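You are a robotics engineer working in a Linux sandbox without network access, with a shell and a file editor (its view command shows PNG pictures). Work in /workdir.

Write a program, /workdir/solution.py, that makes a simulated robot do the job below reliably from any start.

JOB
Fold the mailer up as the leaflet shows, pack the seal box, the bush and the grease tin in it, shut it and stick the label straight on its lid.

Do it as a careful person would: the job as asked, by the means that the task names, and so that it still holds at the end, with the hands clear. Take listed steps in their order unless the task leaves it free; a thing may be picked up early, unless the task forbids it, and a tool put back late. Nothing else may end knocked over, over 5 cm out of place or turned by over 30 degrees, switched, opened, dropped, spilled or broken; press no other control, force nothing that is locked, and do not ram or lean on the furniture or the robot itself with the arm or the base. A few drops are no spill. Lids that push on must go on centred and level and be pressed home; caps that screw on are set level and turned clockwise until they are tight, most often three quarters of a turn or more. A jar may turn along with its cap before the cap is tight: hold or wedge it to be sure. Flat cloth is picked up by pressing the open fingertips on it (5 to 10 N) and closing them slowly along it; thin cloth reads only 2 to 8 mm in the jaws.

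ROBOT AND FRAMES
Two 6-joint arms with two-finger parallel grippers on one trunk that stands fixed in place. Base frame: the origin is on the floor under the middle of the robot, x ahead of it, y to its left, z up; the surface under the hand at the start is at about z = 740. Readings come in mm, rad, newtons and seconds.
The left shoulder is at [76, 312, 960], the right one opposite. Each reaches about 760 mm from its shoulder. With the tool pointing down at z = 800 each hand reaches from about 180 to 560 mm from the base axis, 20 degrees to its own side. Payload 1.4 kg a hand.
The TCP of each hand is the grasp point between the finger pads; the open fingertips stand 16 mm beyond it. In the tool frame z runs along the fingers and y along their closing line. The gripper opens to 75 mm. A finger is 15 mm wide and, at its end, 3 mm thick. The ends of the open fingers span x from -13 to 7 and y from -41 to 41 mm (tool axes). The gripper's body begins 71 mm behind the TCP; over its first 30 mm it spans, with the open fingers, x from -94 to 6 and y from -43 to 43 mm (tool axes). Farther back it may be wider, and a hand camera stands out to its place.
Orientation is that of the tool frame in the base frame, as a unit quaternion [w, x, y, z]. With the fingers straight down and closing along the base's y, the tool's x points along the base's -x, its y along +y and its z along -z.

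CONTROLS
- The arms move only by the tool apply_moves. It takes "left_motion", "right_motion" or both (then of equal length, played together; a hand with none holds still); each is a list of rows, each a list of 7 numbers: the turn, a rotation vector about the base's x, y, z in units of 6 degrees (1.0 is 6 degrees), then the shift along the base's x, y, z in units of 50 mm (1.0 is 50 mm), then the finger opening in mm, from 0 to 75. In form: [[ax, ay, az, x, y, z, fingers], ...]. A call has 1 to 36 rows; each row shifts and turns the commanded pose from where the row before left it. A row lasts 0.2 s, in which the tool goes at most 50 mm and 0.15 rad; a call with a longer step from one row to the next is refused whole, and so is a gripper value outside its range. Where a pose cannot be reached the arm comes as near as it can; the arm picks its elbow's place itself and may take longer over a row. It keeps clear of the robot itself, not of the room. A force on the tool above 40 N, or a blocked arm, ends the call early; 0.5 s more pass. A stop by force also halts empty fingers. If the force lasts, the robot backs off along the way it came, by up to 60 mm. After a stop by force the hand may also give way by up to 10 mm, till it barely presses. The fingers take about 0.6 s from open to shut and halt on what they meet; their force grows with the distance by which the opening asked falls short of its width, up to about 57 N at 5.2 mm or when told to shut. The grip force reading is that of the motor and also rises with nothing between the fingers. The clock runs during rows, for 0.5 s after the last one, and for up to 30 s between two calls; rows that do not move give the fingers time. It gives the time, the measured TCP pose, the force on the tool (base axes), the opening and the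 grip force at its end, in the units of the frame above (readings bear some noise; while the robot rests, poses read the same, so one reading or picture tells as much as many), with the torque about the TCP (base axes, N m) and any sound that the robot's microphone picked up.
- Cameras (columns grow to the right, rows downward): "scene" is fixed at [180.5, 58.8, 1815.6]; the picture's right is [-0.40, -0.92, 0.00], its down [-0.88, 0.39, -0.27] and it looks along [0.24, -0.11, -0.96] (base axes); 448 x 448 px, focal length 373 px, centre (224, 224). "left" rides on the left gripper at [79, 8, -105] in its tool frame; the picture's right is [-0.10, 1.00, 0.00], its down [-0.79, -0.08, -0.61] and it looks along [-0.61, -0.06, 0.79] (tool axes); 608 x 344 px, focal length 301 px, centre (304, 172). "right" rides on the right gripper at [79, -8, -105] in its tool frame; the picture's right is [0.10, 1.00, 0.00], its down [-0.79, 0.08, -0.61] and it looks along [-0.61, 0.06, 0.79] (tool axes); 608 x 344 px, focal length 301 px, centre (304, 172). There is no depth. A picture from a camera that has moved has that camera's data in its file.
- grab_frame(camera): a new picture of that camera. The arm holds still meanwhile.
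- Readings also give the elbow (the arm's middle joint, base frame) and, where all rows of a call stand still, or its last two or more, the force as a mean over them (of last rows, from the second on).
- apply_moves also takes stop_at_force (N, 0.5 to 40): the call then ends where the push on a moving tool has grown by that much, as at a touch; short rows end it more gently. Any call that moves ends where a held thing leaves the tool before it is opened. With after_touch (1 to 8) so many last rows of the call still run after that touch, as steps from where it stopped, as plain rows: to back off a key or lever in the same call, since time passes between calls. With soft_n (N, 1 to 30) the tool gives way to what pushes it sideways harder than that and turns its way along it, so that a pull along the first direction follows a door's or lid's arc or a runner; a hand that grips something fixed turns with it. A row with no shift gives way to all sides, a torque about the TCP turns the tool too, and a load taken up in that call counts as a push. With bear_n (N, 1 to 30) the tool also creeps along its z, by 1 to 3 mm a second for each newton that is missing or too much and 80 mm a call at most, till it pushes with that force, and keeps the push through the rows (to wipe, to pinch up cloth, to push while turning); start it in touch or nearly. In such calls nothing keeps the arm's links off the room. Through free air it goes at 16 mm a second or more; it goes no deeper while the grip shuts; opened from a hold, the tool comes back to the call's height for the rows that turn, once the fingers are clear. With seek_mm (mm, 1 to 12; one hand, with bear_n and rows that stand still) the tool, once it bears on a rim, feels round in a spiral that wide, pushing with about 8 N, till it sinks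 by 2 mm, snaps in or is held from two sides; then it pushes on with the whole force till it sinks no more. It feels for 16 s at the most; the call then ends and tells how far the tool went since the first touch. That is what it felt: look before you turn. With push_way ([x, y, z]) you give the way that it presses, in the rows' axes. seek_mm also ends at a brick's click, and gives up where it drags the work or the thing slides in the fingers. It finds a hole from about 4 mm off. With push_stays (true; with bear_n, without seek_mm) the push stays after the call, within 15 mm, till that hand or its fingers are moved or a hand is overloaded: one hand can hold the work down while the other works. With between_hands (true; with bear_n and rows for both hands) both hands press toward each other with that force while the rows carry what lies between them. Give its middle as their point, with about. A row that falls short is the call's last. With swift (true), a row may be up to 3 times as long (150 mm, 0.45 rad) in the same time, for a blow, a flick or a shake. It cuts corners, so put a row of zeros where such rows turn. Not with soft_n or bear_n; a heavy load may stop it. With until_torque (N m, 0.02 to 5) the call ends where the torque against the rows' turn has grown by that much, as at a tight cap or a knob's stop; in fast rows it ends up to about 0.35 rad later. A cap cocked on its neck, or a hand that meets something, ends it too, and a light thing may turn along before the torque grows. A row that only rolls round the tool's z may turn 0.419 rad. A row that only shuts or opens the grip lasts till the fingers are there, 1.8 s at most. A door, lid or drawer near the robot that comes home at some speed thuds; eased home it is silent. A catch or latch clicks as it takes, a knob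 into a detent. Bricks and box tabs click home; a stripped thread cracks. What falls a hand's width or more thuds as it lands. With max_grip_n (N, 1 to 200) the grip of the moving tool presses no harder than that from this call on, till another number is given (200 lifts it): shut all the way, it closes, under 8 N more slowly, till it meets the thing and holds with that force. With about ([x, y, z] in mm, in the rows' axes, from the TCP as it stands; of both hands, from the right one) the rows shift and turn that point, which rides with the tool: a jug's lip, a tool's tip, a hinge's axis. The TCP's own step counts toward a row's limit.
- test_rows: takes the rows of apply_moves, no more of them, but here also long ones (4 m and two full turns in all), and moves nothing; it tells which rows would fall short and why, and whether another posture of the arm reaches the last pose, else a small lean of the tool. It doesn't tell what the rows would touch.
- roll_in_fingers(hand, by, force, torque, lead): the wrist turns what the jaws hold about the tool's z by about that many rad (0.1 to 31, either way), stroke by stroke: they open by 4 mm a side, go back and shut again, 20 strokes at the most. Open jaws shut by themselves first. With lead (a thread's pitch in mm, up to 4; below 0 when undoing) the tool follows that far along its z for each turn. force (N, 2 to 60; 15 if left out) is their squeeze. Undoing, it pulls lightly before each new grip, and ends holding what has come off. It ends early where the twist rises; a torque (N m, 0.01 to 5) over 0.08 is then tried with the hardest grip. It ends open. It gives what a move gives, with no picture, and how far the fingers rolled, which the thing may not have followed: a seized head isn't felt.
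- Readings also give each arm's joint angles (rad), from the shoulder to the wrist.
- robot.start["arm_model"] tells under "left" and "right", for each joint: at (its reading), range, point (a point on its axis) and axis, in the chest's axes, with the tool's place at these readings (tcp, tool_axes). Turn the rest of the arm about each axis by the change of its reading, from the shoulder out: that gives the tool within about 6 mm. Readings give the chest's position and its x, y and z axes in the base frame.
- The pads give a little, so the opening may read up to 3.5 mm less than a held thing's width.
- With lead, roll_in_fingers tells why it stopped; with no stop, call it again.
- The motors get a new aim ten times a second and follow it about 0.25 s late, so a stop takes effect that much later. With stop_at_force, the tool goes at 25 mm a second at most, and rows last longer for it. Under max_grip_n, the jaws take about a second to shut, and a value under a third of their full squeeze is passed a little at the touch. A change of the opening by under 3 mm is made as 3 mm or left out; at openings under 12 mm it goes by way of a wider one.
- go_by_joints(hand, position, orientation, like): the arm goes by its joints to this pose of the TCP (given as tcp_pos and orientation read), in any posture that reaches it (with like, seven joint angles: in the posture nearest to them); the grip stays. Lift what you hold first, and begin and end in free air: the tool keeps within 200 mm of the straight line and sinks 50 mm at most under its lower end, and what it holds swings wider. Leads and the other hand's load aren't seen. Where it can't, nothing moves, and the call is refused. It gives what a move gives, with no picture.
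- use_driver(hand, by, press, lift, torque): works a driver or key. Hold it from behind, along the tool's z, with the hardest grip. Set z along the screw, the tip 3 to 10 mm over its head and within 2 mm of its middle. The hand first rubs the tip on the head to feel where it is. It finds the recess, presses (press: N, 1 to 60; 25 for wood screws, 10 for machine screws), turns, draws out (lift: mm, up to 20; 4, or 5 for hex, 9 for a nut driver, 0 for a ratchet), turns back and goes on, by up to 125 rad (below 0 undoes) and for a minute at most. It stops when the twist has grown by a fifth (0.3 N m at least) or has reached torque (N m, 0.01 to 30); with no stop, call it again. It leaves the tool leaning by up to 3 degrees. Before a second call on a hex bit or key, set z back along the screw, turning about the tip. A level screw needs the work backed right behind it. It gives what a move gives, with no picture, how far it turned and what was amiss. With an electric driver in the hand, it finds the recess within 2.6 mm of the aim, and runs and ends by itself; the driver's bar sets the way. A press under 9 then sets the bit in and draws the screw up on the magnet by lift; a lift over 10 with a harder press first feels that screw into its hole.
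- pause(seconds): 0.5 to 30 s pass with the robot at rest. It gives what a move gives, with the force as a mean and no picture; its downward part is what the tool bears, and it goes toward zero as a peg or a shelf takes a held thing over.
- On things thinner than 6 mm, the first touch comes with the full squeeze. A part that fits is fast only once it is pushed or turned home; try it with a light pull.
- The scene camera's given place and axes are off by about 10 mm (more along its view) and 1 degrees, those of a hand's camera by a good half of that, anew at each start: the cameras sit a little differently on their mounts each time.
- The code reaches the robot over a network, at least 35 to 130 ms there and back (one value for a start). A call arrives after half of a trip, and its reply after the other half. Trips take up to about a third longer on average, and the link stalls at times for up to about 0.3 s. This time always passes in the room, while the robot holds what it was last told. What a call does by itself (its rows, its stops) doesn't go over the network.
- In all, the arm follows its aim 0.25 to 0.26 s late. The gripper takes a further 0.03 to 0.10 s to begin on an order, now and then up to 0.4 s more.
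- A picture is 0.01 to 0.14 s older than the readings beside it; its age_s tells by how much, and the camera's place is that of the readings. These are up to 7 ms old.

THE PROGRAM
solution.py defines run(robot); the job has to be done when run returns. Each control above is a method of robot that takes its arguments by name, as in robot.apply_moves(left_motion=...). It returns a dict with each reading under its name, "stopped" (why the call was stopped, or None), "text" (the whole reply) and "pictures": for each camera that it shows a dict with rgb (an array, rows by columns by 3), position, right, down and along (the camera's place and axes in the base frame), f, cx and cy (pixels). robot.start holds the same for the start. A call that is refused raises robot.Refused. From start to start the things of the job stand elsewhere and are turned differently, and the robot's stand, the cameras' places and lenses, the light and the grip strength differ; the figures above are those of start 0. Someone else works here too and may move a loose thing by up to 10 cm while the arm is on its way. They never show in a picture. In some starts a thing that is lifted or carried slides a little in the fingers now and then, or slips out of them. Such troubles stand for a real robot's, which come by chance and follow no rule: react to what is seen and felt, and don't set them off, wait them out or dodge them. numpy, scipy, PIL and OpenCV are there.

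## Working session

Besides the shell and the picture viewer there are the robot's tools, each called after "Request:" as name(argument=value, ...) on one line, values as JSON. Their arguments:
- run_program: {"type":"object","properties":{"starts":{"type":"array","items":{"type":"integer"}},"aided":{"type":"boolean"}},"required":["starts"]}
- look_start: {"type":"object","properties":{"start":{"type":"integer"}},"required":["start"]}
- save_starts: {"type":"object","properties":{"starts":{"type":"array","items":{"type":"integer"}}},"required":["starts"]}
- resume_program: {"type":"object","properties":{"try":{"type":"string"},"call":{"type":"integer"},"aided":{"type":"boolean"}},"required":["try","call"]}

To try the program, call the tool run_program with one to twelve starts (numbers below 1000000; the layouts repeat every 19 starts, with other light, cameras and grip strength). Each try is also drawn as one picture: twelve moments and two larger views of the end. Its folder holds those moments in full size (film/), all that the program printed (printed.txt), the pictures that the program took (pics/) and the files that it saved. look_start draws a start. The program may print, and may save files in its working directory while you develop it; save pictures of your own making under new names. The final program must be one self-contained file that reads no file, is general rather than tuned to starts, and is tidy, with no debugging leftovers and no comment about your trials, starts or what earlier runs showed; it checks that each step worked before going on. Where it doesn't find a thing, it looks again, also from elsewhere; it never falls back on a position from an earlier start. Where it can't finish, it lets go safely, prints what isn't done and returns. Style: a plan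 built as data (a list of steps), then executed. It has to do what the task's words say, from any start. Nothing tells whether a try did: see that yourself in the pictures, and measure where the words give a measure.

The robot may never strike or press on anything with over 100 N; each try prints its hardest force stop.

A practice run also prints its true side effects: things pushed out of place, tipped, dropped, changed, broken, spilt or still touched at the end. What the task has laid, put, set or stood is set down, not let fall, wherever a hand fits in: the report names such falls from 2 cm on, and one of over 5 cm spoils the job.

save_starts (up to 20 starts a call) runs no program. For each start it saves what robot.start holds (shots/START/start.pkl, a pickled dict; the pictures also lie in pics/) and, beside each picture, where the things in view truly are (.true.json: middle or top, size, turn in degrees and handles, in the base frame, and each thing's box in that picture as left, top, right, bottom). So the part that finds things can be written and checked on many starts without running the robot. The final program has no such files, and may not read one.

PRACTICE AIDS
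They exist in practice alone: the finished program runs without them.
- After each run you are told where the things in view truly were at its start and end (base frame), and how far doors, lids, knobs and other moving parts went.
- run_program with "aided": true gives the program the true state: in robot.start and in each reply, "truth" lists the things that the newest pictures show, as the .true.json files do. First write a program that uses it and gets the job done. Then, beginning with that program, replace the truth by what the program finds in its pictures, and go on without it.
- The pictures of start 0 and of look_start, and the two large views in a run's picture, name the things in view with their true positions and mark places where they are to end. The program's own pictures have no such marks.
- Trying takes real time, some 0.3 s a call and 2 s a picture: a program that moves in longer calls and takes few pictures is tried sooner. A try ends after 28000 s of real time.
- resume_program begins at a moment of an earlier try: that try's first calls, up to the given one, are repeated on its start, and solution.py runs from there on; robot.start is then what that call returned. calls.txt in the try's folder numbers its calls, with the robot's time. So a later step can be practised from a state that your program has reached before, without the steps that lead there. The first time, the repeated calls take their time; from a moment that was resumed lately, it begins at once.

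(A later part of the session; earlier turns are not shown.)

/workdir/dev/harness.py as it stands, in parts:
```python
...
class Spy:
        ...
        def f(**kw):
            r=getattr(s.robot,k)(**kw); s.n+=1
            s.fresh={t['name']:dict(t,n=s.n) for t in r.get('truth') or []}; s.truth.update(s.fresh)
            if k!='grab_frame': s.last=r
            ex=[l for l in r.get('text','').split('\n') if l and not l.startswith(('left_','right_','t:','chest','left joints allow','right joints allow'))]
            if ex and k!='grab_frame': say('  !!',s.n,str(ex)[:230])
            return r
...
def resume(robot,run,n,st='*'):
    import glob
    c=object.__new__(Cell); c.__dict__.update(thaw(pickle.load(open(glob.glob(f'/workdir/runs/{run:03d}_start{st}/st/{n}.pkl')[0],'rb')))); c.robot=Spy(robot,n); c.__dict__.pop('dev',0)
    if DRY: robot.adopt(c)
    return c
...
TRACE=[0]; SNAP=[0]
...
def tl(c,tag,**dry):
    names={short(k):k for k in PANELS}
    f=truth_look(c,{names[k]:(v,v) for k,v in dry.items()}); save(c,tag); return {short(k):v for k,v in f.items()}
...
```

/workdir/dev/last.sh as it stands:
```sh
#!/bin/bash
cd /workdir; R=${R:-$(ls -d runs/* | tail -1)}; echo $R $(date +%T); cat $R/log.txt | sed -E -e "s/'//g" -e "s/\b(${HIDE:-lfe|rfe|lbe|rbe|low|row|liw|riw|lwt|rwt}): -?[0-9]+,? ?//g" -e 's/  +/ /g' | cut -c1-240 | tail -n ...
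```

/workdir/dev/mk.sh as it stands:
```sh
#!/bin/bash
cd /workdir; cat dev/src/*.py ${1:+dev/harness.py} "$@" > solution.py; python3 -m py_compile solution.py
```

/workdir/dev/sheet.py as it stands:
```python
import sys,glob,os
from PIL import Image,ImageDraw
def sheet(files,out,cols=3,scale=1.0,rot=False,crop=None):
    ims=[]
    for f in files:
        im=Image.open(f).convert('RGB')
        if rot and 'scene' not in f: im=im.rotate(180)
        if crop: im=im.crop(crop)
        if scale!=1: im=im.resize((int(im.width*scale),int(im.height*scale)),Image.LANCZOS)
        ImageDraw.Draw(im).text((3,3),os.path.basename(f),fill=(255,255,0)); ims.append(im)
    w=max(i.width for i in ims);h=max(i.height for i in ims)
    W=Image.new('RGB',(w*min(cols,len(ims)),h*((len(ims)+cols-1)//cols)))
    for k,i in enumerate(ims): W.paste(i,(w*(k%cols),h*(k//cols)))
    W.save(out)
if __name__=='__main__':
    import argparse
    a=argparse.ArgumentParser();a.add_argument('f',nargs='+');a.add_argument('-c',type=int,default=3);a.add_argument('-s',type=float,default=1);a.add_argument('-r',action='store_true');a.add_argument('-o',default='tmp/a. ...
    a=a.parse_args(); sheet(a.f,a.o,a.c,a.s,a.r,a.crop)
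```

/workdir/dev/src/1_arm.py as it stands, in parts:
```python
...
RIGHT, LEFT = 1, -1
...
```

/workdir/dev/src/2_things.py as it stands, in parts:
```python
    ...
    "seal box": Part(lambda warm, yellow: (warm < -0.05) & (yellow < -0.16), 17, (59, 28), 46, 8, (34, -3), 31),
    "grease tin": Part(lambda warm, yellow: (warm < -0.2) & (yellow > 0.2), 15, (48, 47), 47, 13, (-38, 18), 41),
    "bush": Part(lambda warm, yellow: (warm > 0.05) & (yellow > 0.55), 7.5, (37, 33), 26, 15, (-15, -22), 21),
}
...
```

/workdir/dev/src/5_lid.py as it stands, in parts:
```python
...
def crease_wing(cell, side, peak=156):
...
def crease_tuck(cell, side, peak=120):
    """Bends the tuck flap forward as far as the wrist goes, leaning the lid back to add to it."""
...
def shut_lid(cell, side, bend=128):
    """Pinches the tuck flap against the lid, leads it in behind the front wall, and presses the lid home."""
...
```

Request:
resume_program(try="055_start5", call=369, aided=true)

```text
start 5: the program ran to its end; ended at 746 s after 54 calls; force stops 0; side effects: none; picture: runs/062_start5/film.png
truly, at the start (base frame, mm): mailer middle [440.0, -51.0, 741.0], turned -91.0 degrees; seal box middle [476.0, 268.0, 748.0], turned -32.0 degrees; mailer inside top [444.0, -51.0, 743.0], turned -91.0 degrees; bush middle [608.0, 206.0, 749.0], turned 171.0 degrees; grease tin middle [608.0, 294.0, 749.0], turned -75.0 degrees; label middle [626.0, -426.0, 815.0], turned -94.0 degrees; mailer front wall middle [357.0, -50.0, 741.0], turned to 0.0 degrees (shut 90.0, open 0.0); mailer right front ear middle [357.0, -161.0, 741.0], turned to -0.0 degrees (shut 90.0, open 0.0); mailer left front ear middle [359.0, 61.0, 741.0], turned to -0.0 degrees (shut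 90.0, open 0.0); mailer right outer wall middle [439.0, -171.0, 741.0], turned to -0.0 degrees (shut 90.0, open 0.0); mailer right wall top middle [438.0, -204.0, 741.0], turned to 0.0 degrees (shut 90.0, open 0.0); mailer left outer wall middle [441.0, 70.0, 741.0], turned to -0.0 degrees (shut 90.0, open 0.0); mailer right inner wall middle [438.0, -236.0, 741.0], turned to 0.0 degrees (shut 90.0, open 0.0); mailer left wall top middle [442.0, 103.0, 741.0], turned to 0.0 degrees (shut 90.0, open 0.0); mailer back wall middle [524.0, -51.0, 741.0], turned to -0.0 degrees (shut 90.0, open 0.0); mailer right back ear middle [521.0, -163.0, 741.0], turned to 0.0 degrees (shut 90.0, open 0.0)
truly, at the end (base frame, mm): mailer middle [436.0, 0.0, 741.0], turned -97.0 degrees; seal box middle [437.0, -37.0, 751.0], turned -7.0 degrees; mailer inside top [440.0, -1.0, 743.0], turned -97.0 degrees; bush middle [420.0, 19.0, 752.0], turned 149.0 degrees; grease tin middle [465.0, 31.0, 752.0], turned -96.0 degrees; label middle [626.0, -426.0, 815.0], turned -94.0 degrees; mailer left lid wing middle [503.0, 94.0, 853.0], turned to -1.6 degrees (shut 90.0, open 0.0); mailer right lid wing middle [479.0, -107.0, 853.0], turned to 0.0 degrees (shut 90.0, open 0.0); mailer left wall top middle [446.0, 87.0, 801.0], turned to 83.1 degrees (shut 90.0, open 0.0); mailer right wall top middle [426.0, -87.0, 801.0], turned to 80.3 degrees (shut 90.0, open 0.0); mailer tuck flap middle [491.0, -7.0, 931.0], turned to -0.2 degrees (shut 90.0, open 0.0); mailer left outer wall middle [446.0, 90.0, 771.0], turned to 89.6 degrees (shut 90.0, open 0.0); mailer left inner wall middle [446.0, 83.0, 772.0], turned to 96.1 degrees (shut 90.0, open 0.0); mailer right outer wall middle [426.0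, -91.0, 771.0], turned to 89.6 degrees (shut 90.0, open 0.0); mailer right inner wall middle [427.0, -84.0, 773.0], turned to 98.9 degrees (shut 90.0, open 0.0); mailer lid middle [491.0, -7.0, 853.0], turned to 0.0 degrees (shut 90.0, open 0.0)
truly, parts that move: mailer front wall turns from 90 (shut) to 0 (open) degrees: 0 at the start, 0 to 89.4 on the way, 89.4 at the end; mailer right front ear turns from 90 (shut) to 0 (open) degrees: -0 at the start, -0 to -0 on the way, -0 at the end; mailer left front ear turns from 90 (shut) to 0 (open) degrees: -0 at the start, -0 to -0 on the way, -0 at the end; mailer right outer wall turns from 90 (shut) to 0 (open) degrees: -0 at the start, -0 to 89.6 on the way, 89.6 at the end; mailer right wall top turns from 90 (shut) to 0 (open) degrees: 0 at the start, 0 to 80.3 on the way, 80.3 at the end; mailer left outer wall turns from 90 (shut) to 0 (open) degrees: -0 at the start, -0 to 89.6 on the way, 89.6 at the end; mailer right inner wall turns from 90 (shut) to 0 (open) degrees: 0 at the start, 0 to 98.9 on the way, 98.9 at the end; mailer left wall top turns from 90 (shut) to 0 (open) degrees: 0 at the start, 0 to 83.1 on the way, 83.1 at the end
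```

```bash
cd /workdir; dev/last.sh 7 0.38 30
```

```text
runs/062_start5 04:43:03
 aim l [ 0.6 3. -0.5] 0.7
seal box 381 54.2
seal box box [438.0, -7.0, 741.0] -95.0 {seal box: (array([35., 4., 11.]), -90.0, 0), grease tin: (array([-315., 143., 9.]), 20.0, 0), bush: (array([-227., 151., 9.]), 86.0, 0)}
 387 at [438. -7. -95.] {fw: 89, bw: 91, llw: -2, }
== call 387 t=689 seal box
 aim l [-2. 1.9 -0.7] 0.4
grease tin 399 55.4
grease tin box [436.0, 0.0, 741.0] -97.0 {seal box: (array([37., 6., 11.]), -90.0, 0), grease tin: (array([-34., 25., 12.]), 1.0, 0), bush: (array([-225., 146., 9.]), 88.0, 0)}
 405 at [436. 0. -97.] {fw: 89, bw: 91, llw: -2, }
== call 405 t=718 grease tin
 aim l [-0.8 1.6 -0.4] 0.7
bush 417 34.3
bush box [436.0, 0.0, 741.0] -97.0 {seal box: (array([37., 6., 11.]), -90.0, 0), grease tin: (array([-34., 25., 12.]), 1.0, 0), bush: (array([-17., -18., 12.]), 66.0, 0)}
 423 at [436. 0. -97.] {fw: 89, bw: 91, llw: -2, }
== call 423 t=746 bush
```

View /workdir/tmp/a.png

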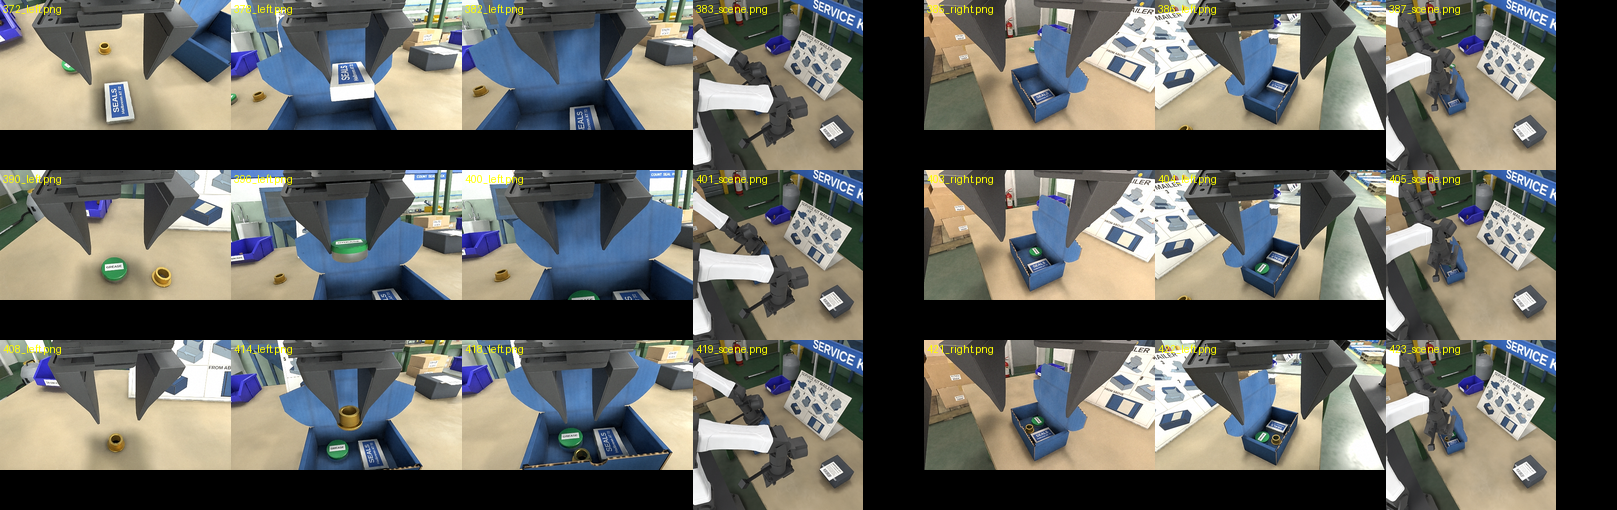

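```bash
cd /workdir; sed -i 's/(-15, -22), 21/(-14, -24), 20/; s/(-38, 18), 41/(-35, 16), 39/' dev/src/2_things.py; cat > dev/x7.py <<'E'
@guard
def run(robot):
    c=resume(robot,62,423,5)
    crease_wing(c,RIGHT); tl(c,'rw',rlw=92); crease_wing(c,LEFT); tl(c,'lw',llw=92); crease_tuck(c,RIGHT); f=tl(c,'tuck',tf=68,l=-15)
    TRACE[0]=99; SNAP[0]=1
    if f['tf']>60: shut_lid(c,RIGHT); f=tl(c,'shut',l=90)
E
dev/mk.sh dev/x7.py; python3 dev/fake.py 5 | grep -v "finger\|body" | cut -c1-220
```

```text
-- 5
== call 451 t=53 rw
   traced2:1629/follow:1276 {'hands lwrist': (13, '4/4')}
   traced2:1629/follow:1276 {'hands lwrist': (13, '1/1')}
   traced2:1629/dwell:1059 {'hands lwrist': (13, '1/1')}
== call 479 t=106 lw
== call 497 t=139 tuck
== call 524 t=182 shut
dry ok
```

Request:
resume_program(try="062_start5", call=423, aided=true)

```text
start 5: the program ran to its end; ended at 964 s after 131 calls; force stops 0; side effects: none; picture: runs/063_start5/film.png
truly, at the start (base frame, mm): mailer middle [440.0, -51.0, 741.0], turned -91.0 degrees; seal box middle [476.0, 268.0, 748.0], turned -32.0 degrees; mailer inside top [444.0, -51.0, 743.0], turned -91.0 degrees; bush middle [608.0, 206.0, 749.0], turned 171.0 degrees; grease tin middle [608.0, 294.0, 749.0], turned -75.0 degrees; label middle [626.0, -426.0, 815.0], turned -94.0 degrees; mailer front wall middle [357.0, -50.0, 741.0], turned to 0.0 degrees (shut 90.0, open 0.0); mailer right front ear middle [357.0, -161.0, 741.0], turned to -0.0 degrees (shut 90.0, open 0.0); mailer left front ear middle [359.0, 61.0, 741.0], turned to -0.0 degrees (shut 90.0, open 0.0); mailer right outer wall middle [439.0, -171.0, 741.0], turned to -0.0 degrees (shut 90.0, open 0.0); mailer right wall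 top middle [438.0, -204.0, 741.0], turned to 0.0 degrees (shut 90.0, open 0.0); mailer left outer wall middle [441.0, 70.0, 741.0], turned to -0.0 degrees (shut 90.0, open 0.0); mailer right inner wall middle [438.0, -236.0, 741.0], turned to 0.0 degrees (shut 90.0, open 0.0); mailer left wall top middle [442.0, 103.0, 741.0], turned to 0.0 degrees (shut 90.0, open 0.0); mailer back wall middle [524.0, -51.0, 741.0], turned to -0.0 degrees (shut 90.0, open 0.0); mailer right back ear middle [521.0, -163.0, 741.0], turned to 0.0 degrees (shut 90.0, open 0.0)
truly, at the end (base frame, mm): label middle [626.0, -426.0, 815.0], turned -94.0 degrees; mailer right wall top middle [421.0, -99.0, 801.0], turned to 79.4 degrees (shut 90.0, open 0.0); mailer left wall top middle [457.0, 73.0, 801.0], turned to 83.5 degrees (shut 90.0, open 0.0); mailer right lid wing middle [423.0, -91.0, 777.0], turned to 89.0 degrees (shut 90.0, open 0.0); mailer right outer wall middle [420.0, -102.0, 771.0], turned to 89.6 degrees (shut 90.0, open 0.0); mailer right inner wall middle [422.0, -95.0, 773.0], turned to 99.7 degrees (shut 90.0, open 0.0); mailer left lid wing middle [456.0, 65.0, 777.0], turned to 90.3 degrees (shut 90.0, open 0.0); mailer left outer wall middle [458.0, 76.0, 771.0], turned to 89.6 degrees (shut 90.0, open 0.0); mailer left inner wall middle [456.0, 69.0, 772.0], turned to 95.7 degrees (shut 90.0, open 0.0); mailer lid middle [439.0, -13.0, 798.0], turned to 91.3 degrees (shut 90.0, open 0.0); mailer front wall middle [386.0, -2.0, 771.0], turned to 89.2 degrees (shut 90.0, open 0.0); mailer tuck flap middle [389.0, -2.0, 770.0], turned to 88.3 degrees (shut 90.0, open 0.0); mailer back wall middle [491.0, -24.0, 771.0], turned to 91.3 degrees (shut 90.0, open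 0.0)
truly, parts that move: mailer front wall turns from 90 (shut) to 0 (open) degrees: 0 at the start, 0 to 89.6 on the way, 89.2 at the end; mailer right front ear turns from 90 (shut) to 0 (open) degrees: -0 at the start, -0 to -0 on the way, -0 at the end; mailer left front ear turns from 90 (shut) to 0 (open) degrees: -0 at the start, -0 to 89.6 on the way, 89.5 at the end; mailer right outer wall turns from 90 (shut) to 0 (open) degrees: -0 at the start, -0 to 90.4 on the way, 89.6 at the end; mailer right wall top turns from 90 (shut) to 0 (open) degrees: 0 at the start, 0 to 80.3 on the way, 79.4 at the end; mailer left outer wall turns from 90 (shut) to 0 (open) degrees: -0 at the start, -0 to 90.2 on the way, 89.6 at the end; mailer right inner wall turns from 90 (shut) to 0 (open) degrees: 0 at the start, 0 to 100.2 on the way, 99.7 at the end; mailer left wall top turns from 90 (shut) to 0 (open) degrees: 0 at the start, 0 to 83.9 on the way, 83.5 at the end
```

```bash
cd /workdir; HIDE="lfe|rfe|lbe|rbe|low|row|liw|riw|lwt|rwt|fw" dev/last.sh 7 0.38 21
```

```text
runs/063_start5 04:52:56
 454 at [435. -2. -97.] {bw: 91, rlw: 92, llw: -2, }
== call 454 t=808 rw
 485 at [436. -2. -97.] {bw: 91, rlw: 91, llw: 90, }
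== call 485 t=870 lw
 506 at [438. -3. -96.] {bw: 91, l: -14, tf: 68, rlw: 89, llw: 90, }
== call 506 t=910 tuck
 510 l at [-87 -16 44] err [-0.3 -5.4 -8.4] F [ 0.3 -1.4 20.4] cmd [ 0. 0. -16.] w 9 {llw: 90, bw: 90, l: -15, tf: 68, }
 aim r [12.5 0.6 -1.7] 1.3
 515 r at [ 44 78 180] err [ 0. 1.8 -2.8] F [0. 4.7 1.6] cmd [ 0. -0.2 -1.4] w 57 {tf: 72, rlw: 89, llw: 90, l: -11, bw: 90, }
 517 r at [ 44 68 172] err [ 1.2 -2.5 -3.4] F [ 1.1 -1.2 1.7] cmd [ 0.2 -0.7 -1.5] w 60 {tf: 84, rlw: 89, l: -8, llw: 90, bw: 91, }
 519 r at [ 44 60 164] err [-0.5 -1.9 0.3] F [ 0.4 -1.3 1.5] cmd [ 0.1 -0.6 -1.7] w 60 {tf: 91, rlw: 89, l: -8, llw: 90, bw: 91, }
 521 r at [ 44 54 154] err [ 1. -2.1 -1.3] F [0.5 1.2 2.2] cmd [ 0.1 -0.6 -1.9] w 63 {tf: 103, rlw: 89, l: -8, llw: 90, bw: 91, }
 523 r at [ 44 45 146] err [-1.5 -2.4 0.6] F [ 0.3 -4.3 1.7] cmd [-0.1 -0.5 -1.7] w 55 {rlw: 89, tf: 108, l: -6, llw: 90, bw: 91}
 525 r at [ 45 38 140] err [-1.3 0.9 1.2] F [0.7 1.9 1.7] cmd [ 0.2 -0. -1.2] w 45 {rlw: 89, tf: 118, l: -4, llw: 90, bw: 91}
 527 r at [ 45 34 133] err [-1.7 5.7 6. ] F [0.3 2.3 3.3] cmd [ 0.4 0.1 -0.7] w 39 {rlw: 89, tf: 124, l: -4, llw: 90, bw: 91}
 532 r at [ 45 4 116] err [-2.6 2.4 8.3] F [0.6 0.1 1.6] cmd [-0.1 -0.4 -1.2] w 39 {rlw: 89, tf: 128, llw: 90, l: 20, }
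 534 r at [ 46 -7 104] err [-3.6 1.8 7.4] F [ 0.8 -0.4 4.1] cmd [-0.2 -0.3 -2.2] w 39 {rlw: 89, tf: 130, llw: 90, l: 33, }
 536 r at [ 46 -14 93] err [-2.9 1.3 4. ] F [ 1.3 -2.3 4.4] cmd [-0.1 -0.2 -3. ] w 40 {rlw: 89, tf: 132, llw: 90, l: 46, }
 538 r at [ 46 -18 83] err [-3.9 1.9 4.1] F [-1. 1.6 3.6] cmd [ 0.2 -0.2 -3. ] w 39 {rlw: 89, tf: 132, l: 55, llw: 90, }
 540 r at [ 46 -20 77] err [-1.4 3. 4. ] F [-1.8 2. 1.2] cmd [ 0.8 -0.4 -2.9] w 40 {rlw: 89, tf: 131, l: 61, llw: 90, }
 542 r at [ 46 -20 73] err [-1.9 2.2 3.4] F [-1.3 0.9 4.2] cmd [ 0.9 -0.6 -2.8] w 40 {rlw: 89, tf: 130, l: 64, llw: 90, }
 544 r at [ 46 -20 73] err [-0.7 2.1 2.6] F [-1.5 -0.4 2. ] cmd [ 1.1 -0.8 -2.7] w 40 {rlw: 89, tf: 130, l: 66, llw: 90, }
 546 r at [ 46 -39 80] err [ 1.4 -3.4 -6.2] F [-1.3 -1.1 2.6] cmd [ 0. -0.9 -2.9] w 63 {rlw: 89, tf: 99, l: 78, llw: 90, }
 548 r at [ 47 -44 57] err [-0.6 0.9 -2.4] F [ 1. 0.4 14. ] cmd [ -0. 0.6 -12. ] w 63 {rlw: 89, l: 91, tf: 88, llw: 90}
 554 at [ 439. -13. -102.] {bw: 91, l: 91, tf: 88, rlw: 89, llw: 90, }
== call 554 t=964 shut
```

```bash
cd /workdir; ls; ls dev dev/src; wc -l dev/src/*.py; cat dev/src/1_arm.py
```

```text
__pycache__
dev
pics
runs
shots
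solution.py
start0
tmp
dev:
L.py
ba.py
base.py
colfit.py
cu.py
dp.py
dry.py
e1.py
e10.py
e11.py
e12.py
e2.py
e3.py
e4.py
e5.py
e6.py
e7.py
e8.py
e9.py
err.py
err2.py
fake.py
fing.py
harness.py
hs.py
hv.py
kin.py
kin0.py
last.sh
lib.py
mk.sh
ops.py
rc.py
reach.py
rect.py
rect2.py
rig.py
sheet.py
src
stiff.py
t1.py
tips.py
top.py
tv.py
x1.py
x2.py
x3.py
x4.py
x5.py
x6.py
x7.py
zoom.py

dev/src:
1_arm.py
2_see.py
2_things.py
3_cell.py
4_fold.py
5_lid.py
6_pack.py
  280 dev/src/1_arm.py
  350 dev/src/2_see.py
  100 dev/src/2_things.py
  219 dev/src/3_cell.py
  318 dev/src/4_fold.py
  124 dev/src/5_lid.py
  125 dev/src/6_pack.py
 1516 total
"""Fold a roll-end mailer, pack three parts in it, shut it and label it.

Lengths are in mm, forces in N and angles in degrees, but for the arms' joints (rad).
The mailer's own frame has its origin under the middle of its floor, u to the right,
v toward the lid and z up. Moves are written for its right side and mirrored for the left.
"""
import re
from collections import namedtuple
from functools import lru_cache
from itertools import product

import cv2
import numpy as np
from scipy.ndimage import map_coordinates
from scipy.optimize import least_squares
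from scipy.spatial import ConvexHull
from scipy.spatial.transform import Rotation

TABLE = 740.0
RIGHT, LEFT = 1, -1
NAME = {RIGHT: "right", LEFT: "left"}


class Trouble(Exception):
    """A step did not go as it should."""


# ---------------------------------------------------------------- geometry

def vec(*values):
    return np.array(values, float)


UP = vec(0, 0, 1)


def sind(angle):
    return np.sin(np.radians(angle))


def cosd(angle):
    return np.cos(np.radians(angle))


def rx(angle):
    c, s = cosd(angle), sind(angle)
    return np.array([[1, 0, 0], [0, c, -s], [0, s, c]])


def ry(angle):
    c, s = cosd(angle), sind(angle)
    return np.array([[c, 0, s], [0, 1, 0], [-s, 0, c]])


def rz(angle):
    c, s = cosd(angle), sind(angle)
    return np.array([[c, -s, 0], [s, c, 0], [0, 0, 1]])


def rotation(vector):
    return Rotation.from_rotvec(vector, degrees=True).as_matrix()


def turn_of(matrix):
    return Rotation.from_matrix(matrix).as_rotvec(degrees=True)


def norm(vectors):
    return np.linalg.norm(vectors, axis=-1)


def unit(vectors):
    return vectors / (norm(vectors)[..., None] + 1e-9)


def wrap(angle, period=360):
    return (angle + period / 2) % period - period / 2


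def attitude(head, lean=0, tilt=0):
    """Tool axes, fingers down, with the camera's side facing the heading `head`.

    `lean` moves the wrist toward that heading, `tilt` to the right of it, where the tool's +y is.
    """
    return rz(head) @ ry(lean) @ rx(tilt) @ np.diag([1.0, -1, -1])


# ---------------------------------------------------------------- arms

# A waypoint: the point between the fingertips, the tool's axes, the opening,
# the wrench that the tool is to exert there, and the mm per row on the way to it.
Way = namedtuple("Way", "tip axes grip load pace", defaults=(np.zeros(6), 40))

TIP = vec(0, 0, 16)
FLANGE = vec(166.3, 0, -44)
TOOL_ON_FLANGE = np.array([[0, 0, 1.0], [0, 1, 0], [-1, 0, 0]])
JOINT_RANGE = np.array([[-2.58, 2.58], [-1.535, 2.059], [-1.30, 1.483],
                        [-1.535, 1.535], [-1.535, 1.535], [-2.059, 2.059]])
JOINT_STIFFNESS = vec(80, 60, 60, 12, 12, 10)
JOINT_LAG = np.radians([0.1, 0.3, 0.17, 0.3, 0.3, 0.2])
LINK_WEIGHTS = vec(1.5, 1, 0.45, 0.4, 0.7) * 9.81e-3
# Errors of an arm: joint offsets, sag per N m, and the camera's shift and turn on its mount.
ERROR_MEAN = np.r_[np.zeros(6), 0, 0.05, 0.17, 0.8, 0.5, 0, np.zeros(6)]
ERROR_SPREAD = np.r_[1.5, 1.5, 2, 3, 2, 2, 0.01, 0.08, 0.12, 0.3, 0.3, 0.01, 6, 5, 6, 0.6, 0.6, 0.6]
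# Cross-sections of a finger from its end to its root: z, least x, thickness.
FINGER = [(16, -7, 3), (-12, -31, 9), (-57, -93, 21)]


def block(xs, ys, zs):
    return np.array(list(product(xs, ys, zs)), float)


TRUNK_FRONT = block((120, 150), np.arange(-450, 451, 15), (840, 866, 893))


def hand_parts(grip):
    """Corners of the hand's convex parts in tool axes, from the point between the fingertips."""
    sections = [block((x, 7), (grip / 2, grip / 2 + thick), (z,)) for z, x, thick in FINGER]
    finger = [np.r_[a, b] for a, b in zip(sections, sections[1:])]
    parts = finger + [part * (1, -1, 1) for part in finger]
    half = max(43, grip / 2 + 22)
    parts += [block((-94, 7), (-half, half), (-57, -100)), block((-77, -11), (-33, 33), (-100, -200)),
              block((66, 96), (-20, 20), (-100, -130))]
    return [part - TIP for part in parts]


@lru_cache
def hand_planes(grip):
    return [np.unique(ConvexHull(part).equations.round(4), axis=0) for part in hand_parts(grip)]


def hand_gap(way, points):
    """How far the hand stays from these points, up to 50 mm."""
    local = (points - way.tip) @ way.axes
    local = local[norm(local - (0, 0, -100)) < 200]
    return min((local @ planes[:, :3].T + planes[:, 3]).max(1).min(initial=50) for planes in hand_planes(round(way.grip)))


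def joint_margin(joints):
    return min((joints - JOINT_RANGE[:, 0]).min(), (JOINT_RANGE[:, 1] - joints).min())


class Arm:
    """One arm: its kinematics, its calibrated errors and what it was last told."""

    def __init__(self, side, start):
        self.side, self.name = side, NAME[side]
        self.shoulder = vec(60, -300 * side, 960)
        self.errors = ERROR_MEAN.copy()
        self.read(start)
        self.restart()
        picture = start["pictures"][self.name]
        tcp, axes = self.sent
        self.camera_place = axes.T @ (picture["position"] - tcp)
        self.camera_axes = rotation(turn_of(axes.T @ np.c_[picture["right"], picture["down"], picture["along"]]))

    def chain(self, joints):
        """The TCP, the tool's axes, and a point and the direction of each joint's axis."""
        offsets = [(0, 0, 0), (20, 0, 0), (0, 0, 264), (245, 0, 60), (74, 0, 0), (0, 0, 0)]
        point, axes, points, directions = self.shoulder, np.eye(3), [], []
        for offset, axis, angle in zip(offsets, (2, 1, 1, 1, 2, 0), np.degrees(joints)):
            point = point + axes @ offset
            points.append(point)
            directions.append(axes[:, axis])
            axes = axes @ (rx, ry, rz)[axis](angle)
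        return point + axes @ FLANGE, axes @ TOOL_ON_FLANGE, np.array(points), np.array(directions)

    def inverse(self, tcp, axes):
        flange = axes @ TOOL_ON_FLANGE.T
        wrist = tcp - flange @ FLANGE - self.shoulder
        swing = np.arctan2(wrist[1], wrist[0])
        local = rz(-np.degrees(swing)) @ flange
        pitch = np.arctan2(-local[2, 0], local[0, 0])
        out, up = np.hypot(*wrist[:2]) - 20 - 74 * np.cos(pitch), wrist[2] + 74 * np.sin(pitch)
        forearm = np.hypot(245, 60)
        bend = np.arccos(np.clip((out ** 2 + up ** 2 - 264 ** 2 - forearm ** 2) / (2 * 264 * forearm), -1, 1))
        shoulder = np.arctan2(out, up) - np.arctan2(forearm * np.sin(bend), 264 + forearm * np.cos(bend))
        elbow = bend - np.arctan2(245, 60)
        return vec(swing, shoulder, elbow, pitch - shoulder - elbow,
                   np.arcsin(np.clip(local[1, 0], -1, 1)), np.arctan2(-local[1, 2], local[1, 1]))

    def gravity(self, joints):
        _, axes, points, directions = self.chain(joints)
        centres = np.r_[(points[1:4] + points[2:5]) / 2, points[4] + np.outer((20, 75), axes[:, 2])]
        arms = np.array([LINK_WEIGHTS[j - 1:] @ (centres[j - 1:] - points[j]) for j in range(1, 6)])
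        return np.r_[0, arms[:, 0] * directions[1:, 1] - arms[:, 1] * directions[1:, 0]]

    def deflection(self, torques, errors):
        return np.radians(errors[:6] + errors[6:12] * torques)

    def joints_for(self, tip, axes):
        """The joint readings at which the fingertips truly have this pose."""
        true = joints = self.inverse(tip - axes @ TIP, axes)
        for _ in range(2):
            joints = true - self.deflection(self.gravity(joints), self.errors)
        return joints

    def pose(self, joints=None):
        """Where the fingertips truly are at these joint readings (default: the present ones)."""
        joints = self.joints if joints is None else joints
        tcp, axes = self.chain(joints + self.deflection(self.gravity(joints), self.errors))[:2]
        return tcp + axes @ TIP, axes

    def room(self, way):
        """How freely this pose is reached: the lesser of the gap to the trunk and 100 times the joints' margin."""
        return min(100 * joint_margin(self.joints_for(way.tip, way.axes)), hand_gap(way, TRUNK_FRONT))

    def camera(self, joints, torques, errors):
        tcp, axes = self.chain(joints + self.deflection(torques, errors))[:2]
        place, camera_axes = self.mount(errors)
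        return tcp + axes @ place, axes @ camera_axes

    def mount(self, errors):
        return self.camera_place + errors[12:15], self.camera_axes @ rotation(errors[15:18])

    def read(self, reply):
        q, s = reply[self.name + "_joint angles"], self.side
        rough = vec(s * q[0], q[1], q[3] - np.pi / 2, q[4], s * (np.pi / 2 - q[5]), s * q[6])
        self.joints = self.inverse(vec(*reply[self.name + "_tcp_pos"]), self.chain(rough)[1])
        self.width = reply[self.name + "_gripper_width"]
        self.force = vec(*reply[self.name + "_ft_force"])

    def restart(self):
        """Takes the measured pose as the commanded one, as the robot does after a stop."""
        self.aim, self.lag = self.joints, np.zeros(6)
        self.sent = self.chain(self.joints)[:2]
        self.goal = Way(*self.pose(), self.goal.grip if hasattr(self, "goal") else min(self.width, 75))

    def trim(self):
        """In free air: makes the next row correct most of what the arm fell short by."""
        miss = self.aim - self.joints
        share = 1.0 if np.abs(miss).max() > 0.02 else 0.6
        self.sent = self.chain(self.aim + self.lag - share * miss)[:2]

    def sample(self, ways, by_joints=False):
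        """The path through these waypoints as (joints, opening, wrench), one for each row."""
        samples, last, joints = [], self.goal, self.aim
        for way in ways:
            turn = turn_of(way.axes @ last.axes.T)
            end = self.joints_for(way.tip, way.axes)
            if by_joints:
                between = [self.chain(joints + (end - joints) * k)[:2] for k in np.linspace(0, 1, 9)]
                length = 8 * max(norm(b[0] - a[0]) for a, b in zip(between, between[1:]))
                angle = 8 * max(norm(turn_of(b[1] @ a[1].T)) for a, b in zip(between, between[1:]))
            else:
                length, angle = norm(way.tip - last.tip), norm(turn)
            count = int(np.ceil(max(1, length / way.pace, angle / min(6.5, way.pace / 3),
                                    norm((way.load - last.load)[:3]) / 3)))
            for k in np.arange(1, count + 1) / count:
                step = joints + (end - joints) * k if by_joints else self.joints_for(
                    last.tip + (way.tip - last.tip) * k, rotation(turn * k) @ last.axes)
                samples.append((step, last.grip + (way.grip - last.grip) * k,
                                last.load + (way.load - last.load) * k))
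            last, joints = way, end
        return samples

    def levers(self, joints):
        """The joints' torques for each unit of a wrench at the fingertips."""
        tcp, axes, points, directions = self.chain(joints)
        return np.c_[np.cross(directions, (tcp + axes @ TIP - points) / 1000), directions]

    def wind_up(self, joints, load):
        """How far the soft joints must be told to go on for the tool to exert this wrench."""
        return self.levers(joints) @ load / JOINT_STIFFNESS

    def lacking_force(self):
        """The further force that would bring the fingertips to their goal."""
        levers = self.levers(self.joints)[:, :3]
        return np.linalg.solve(1000 * levers.T / JOINT_STIFFNESS @ levers + np.eye(3), self.goal.tip - self.pose()[0])

    def row(self, joints, grip, load):
        self.lag = np.clip(self.lag + 2 * (joints - self.aim), -JOINT_LAG, JOINT_LAG)
        self.aim = joints
        tcp, axes = self.chain(joints + self.lag + self.wind_up(joints, load))[:2]
        turn, shift = turn_of(axes @ self.sent[1].T), tcp - self.sent[0]
        share = min(1, 8.5 / (norm(turn) + 1e-9), 49.5 / (norm(shift) + 1e-9))
        self.sent = self.sent[0] + shift * share, rotation(turn * share) @ self.sent[1]
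        return [float(x) for x in (*(turn * share / 6), *(shift * share / 50), grip)]
```

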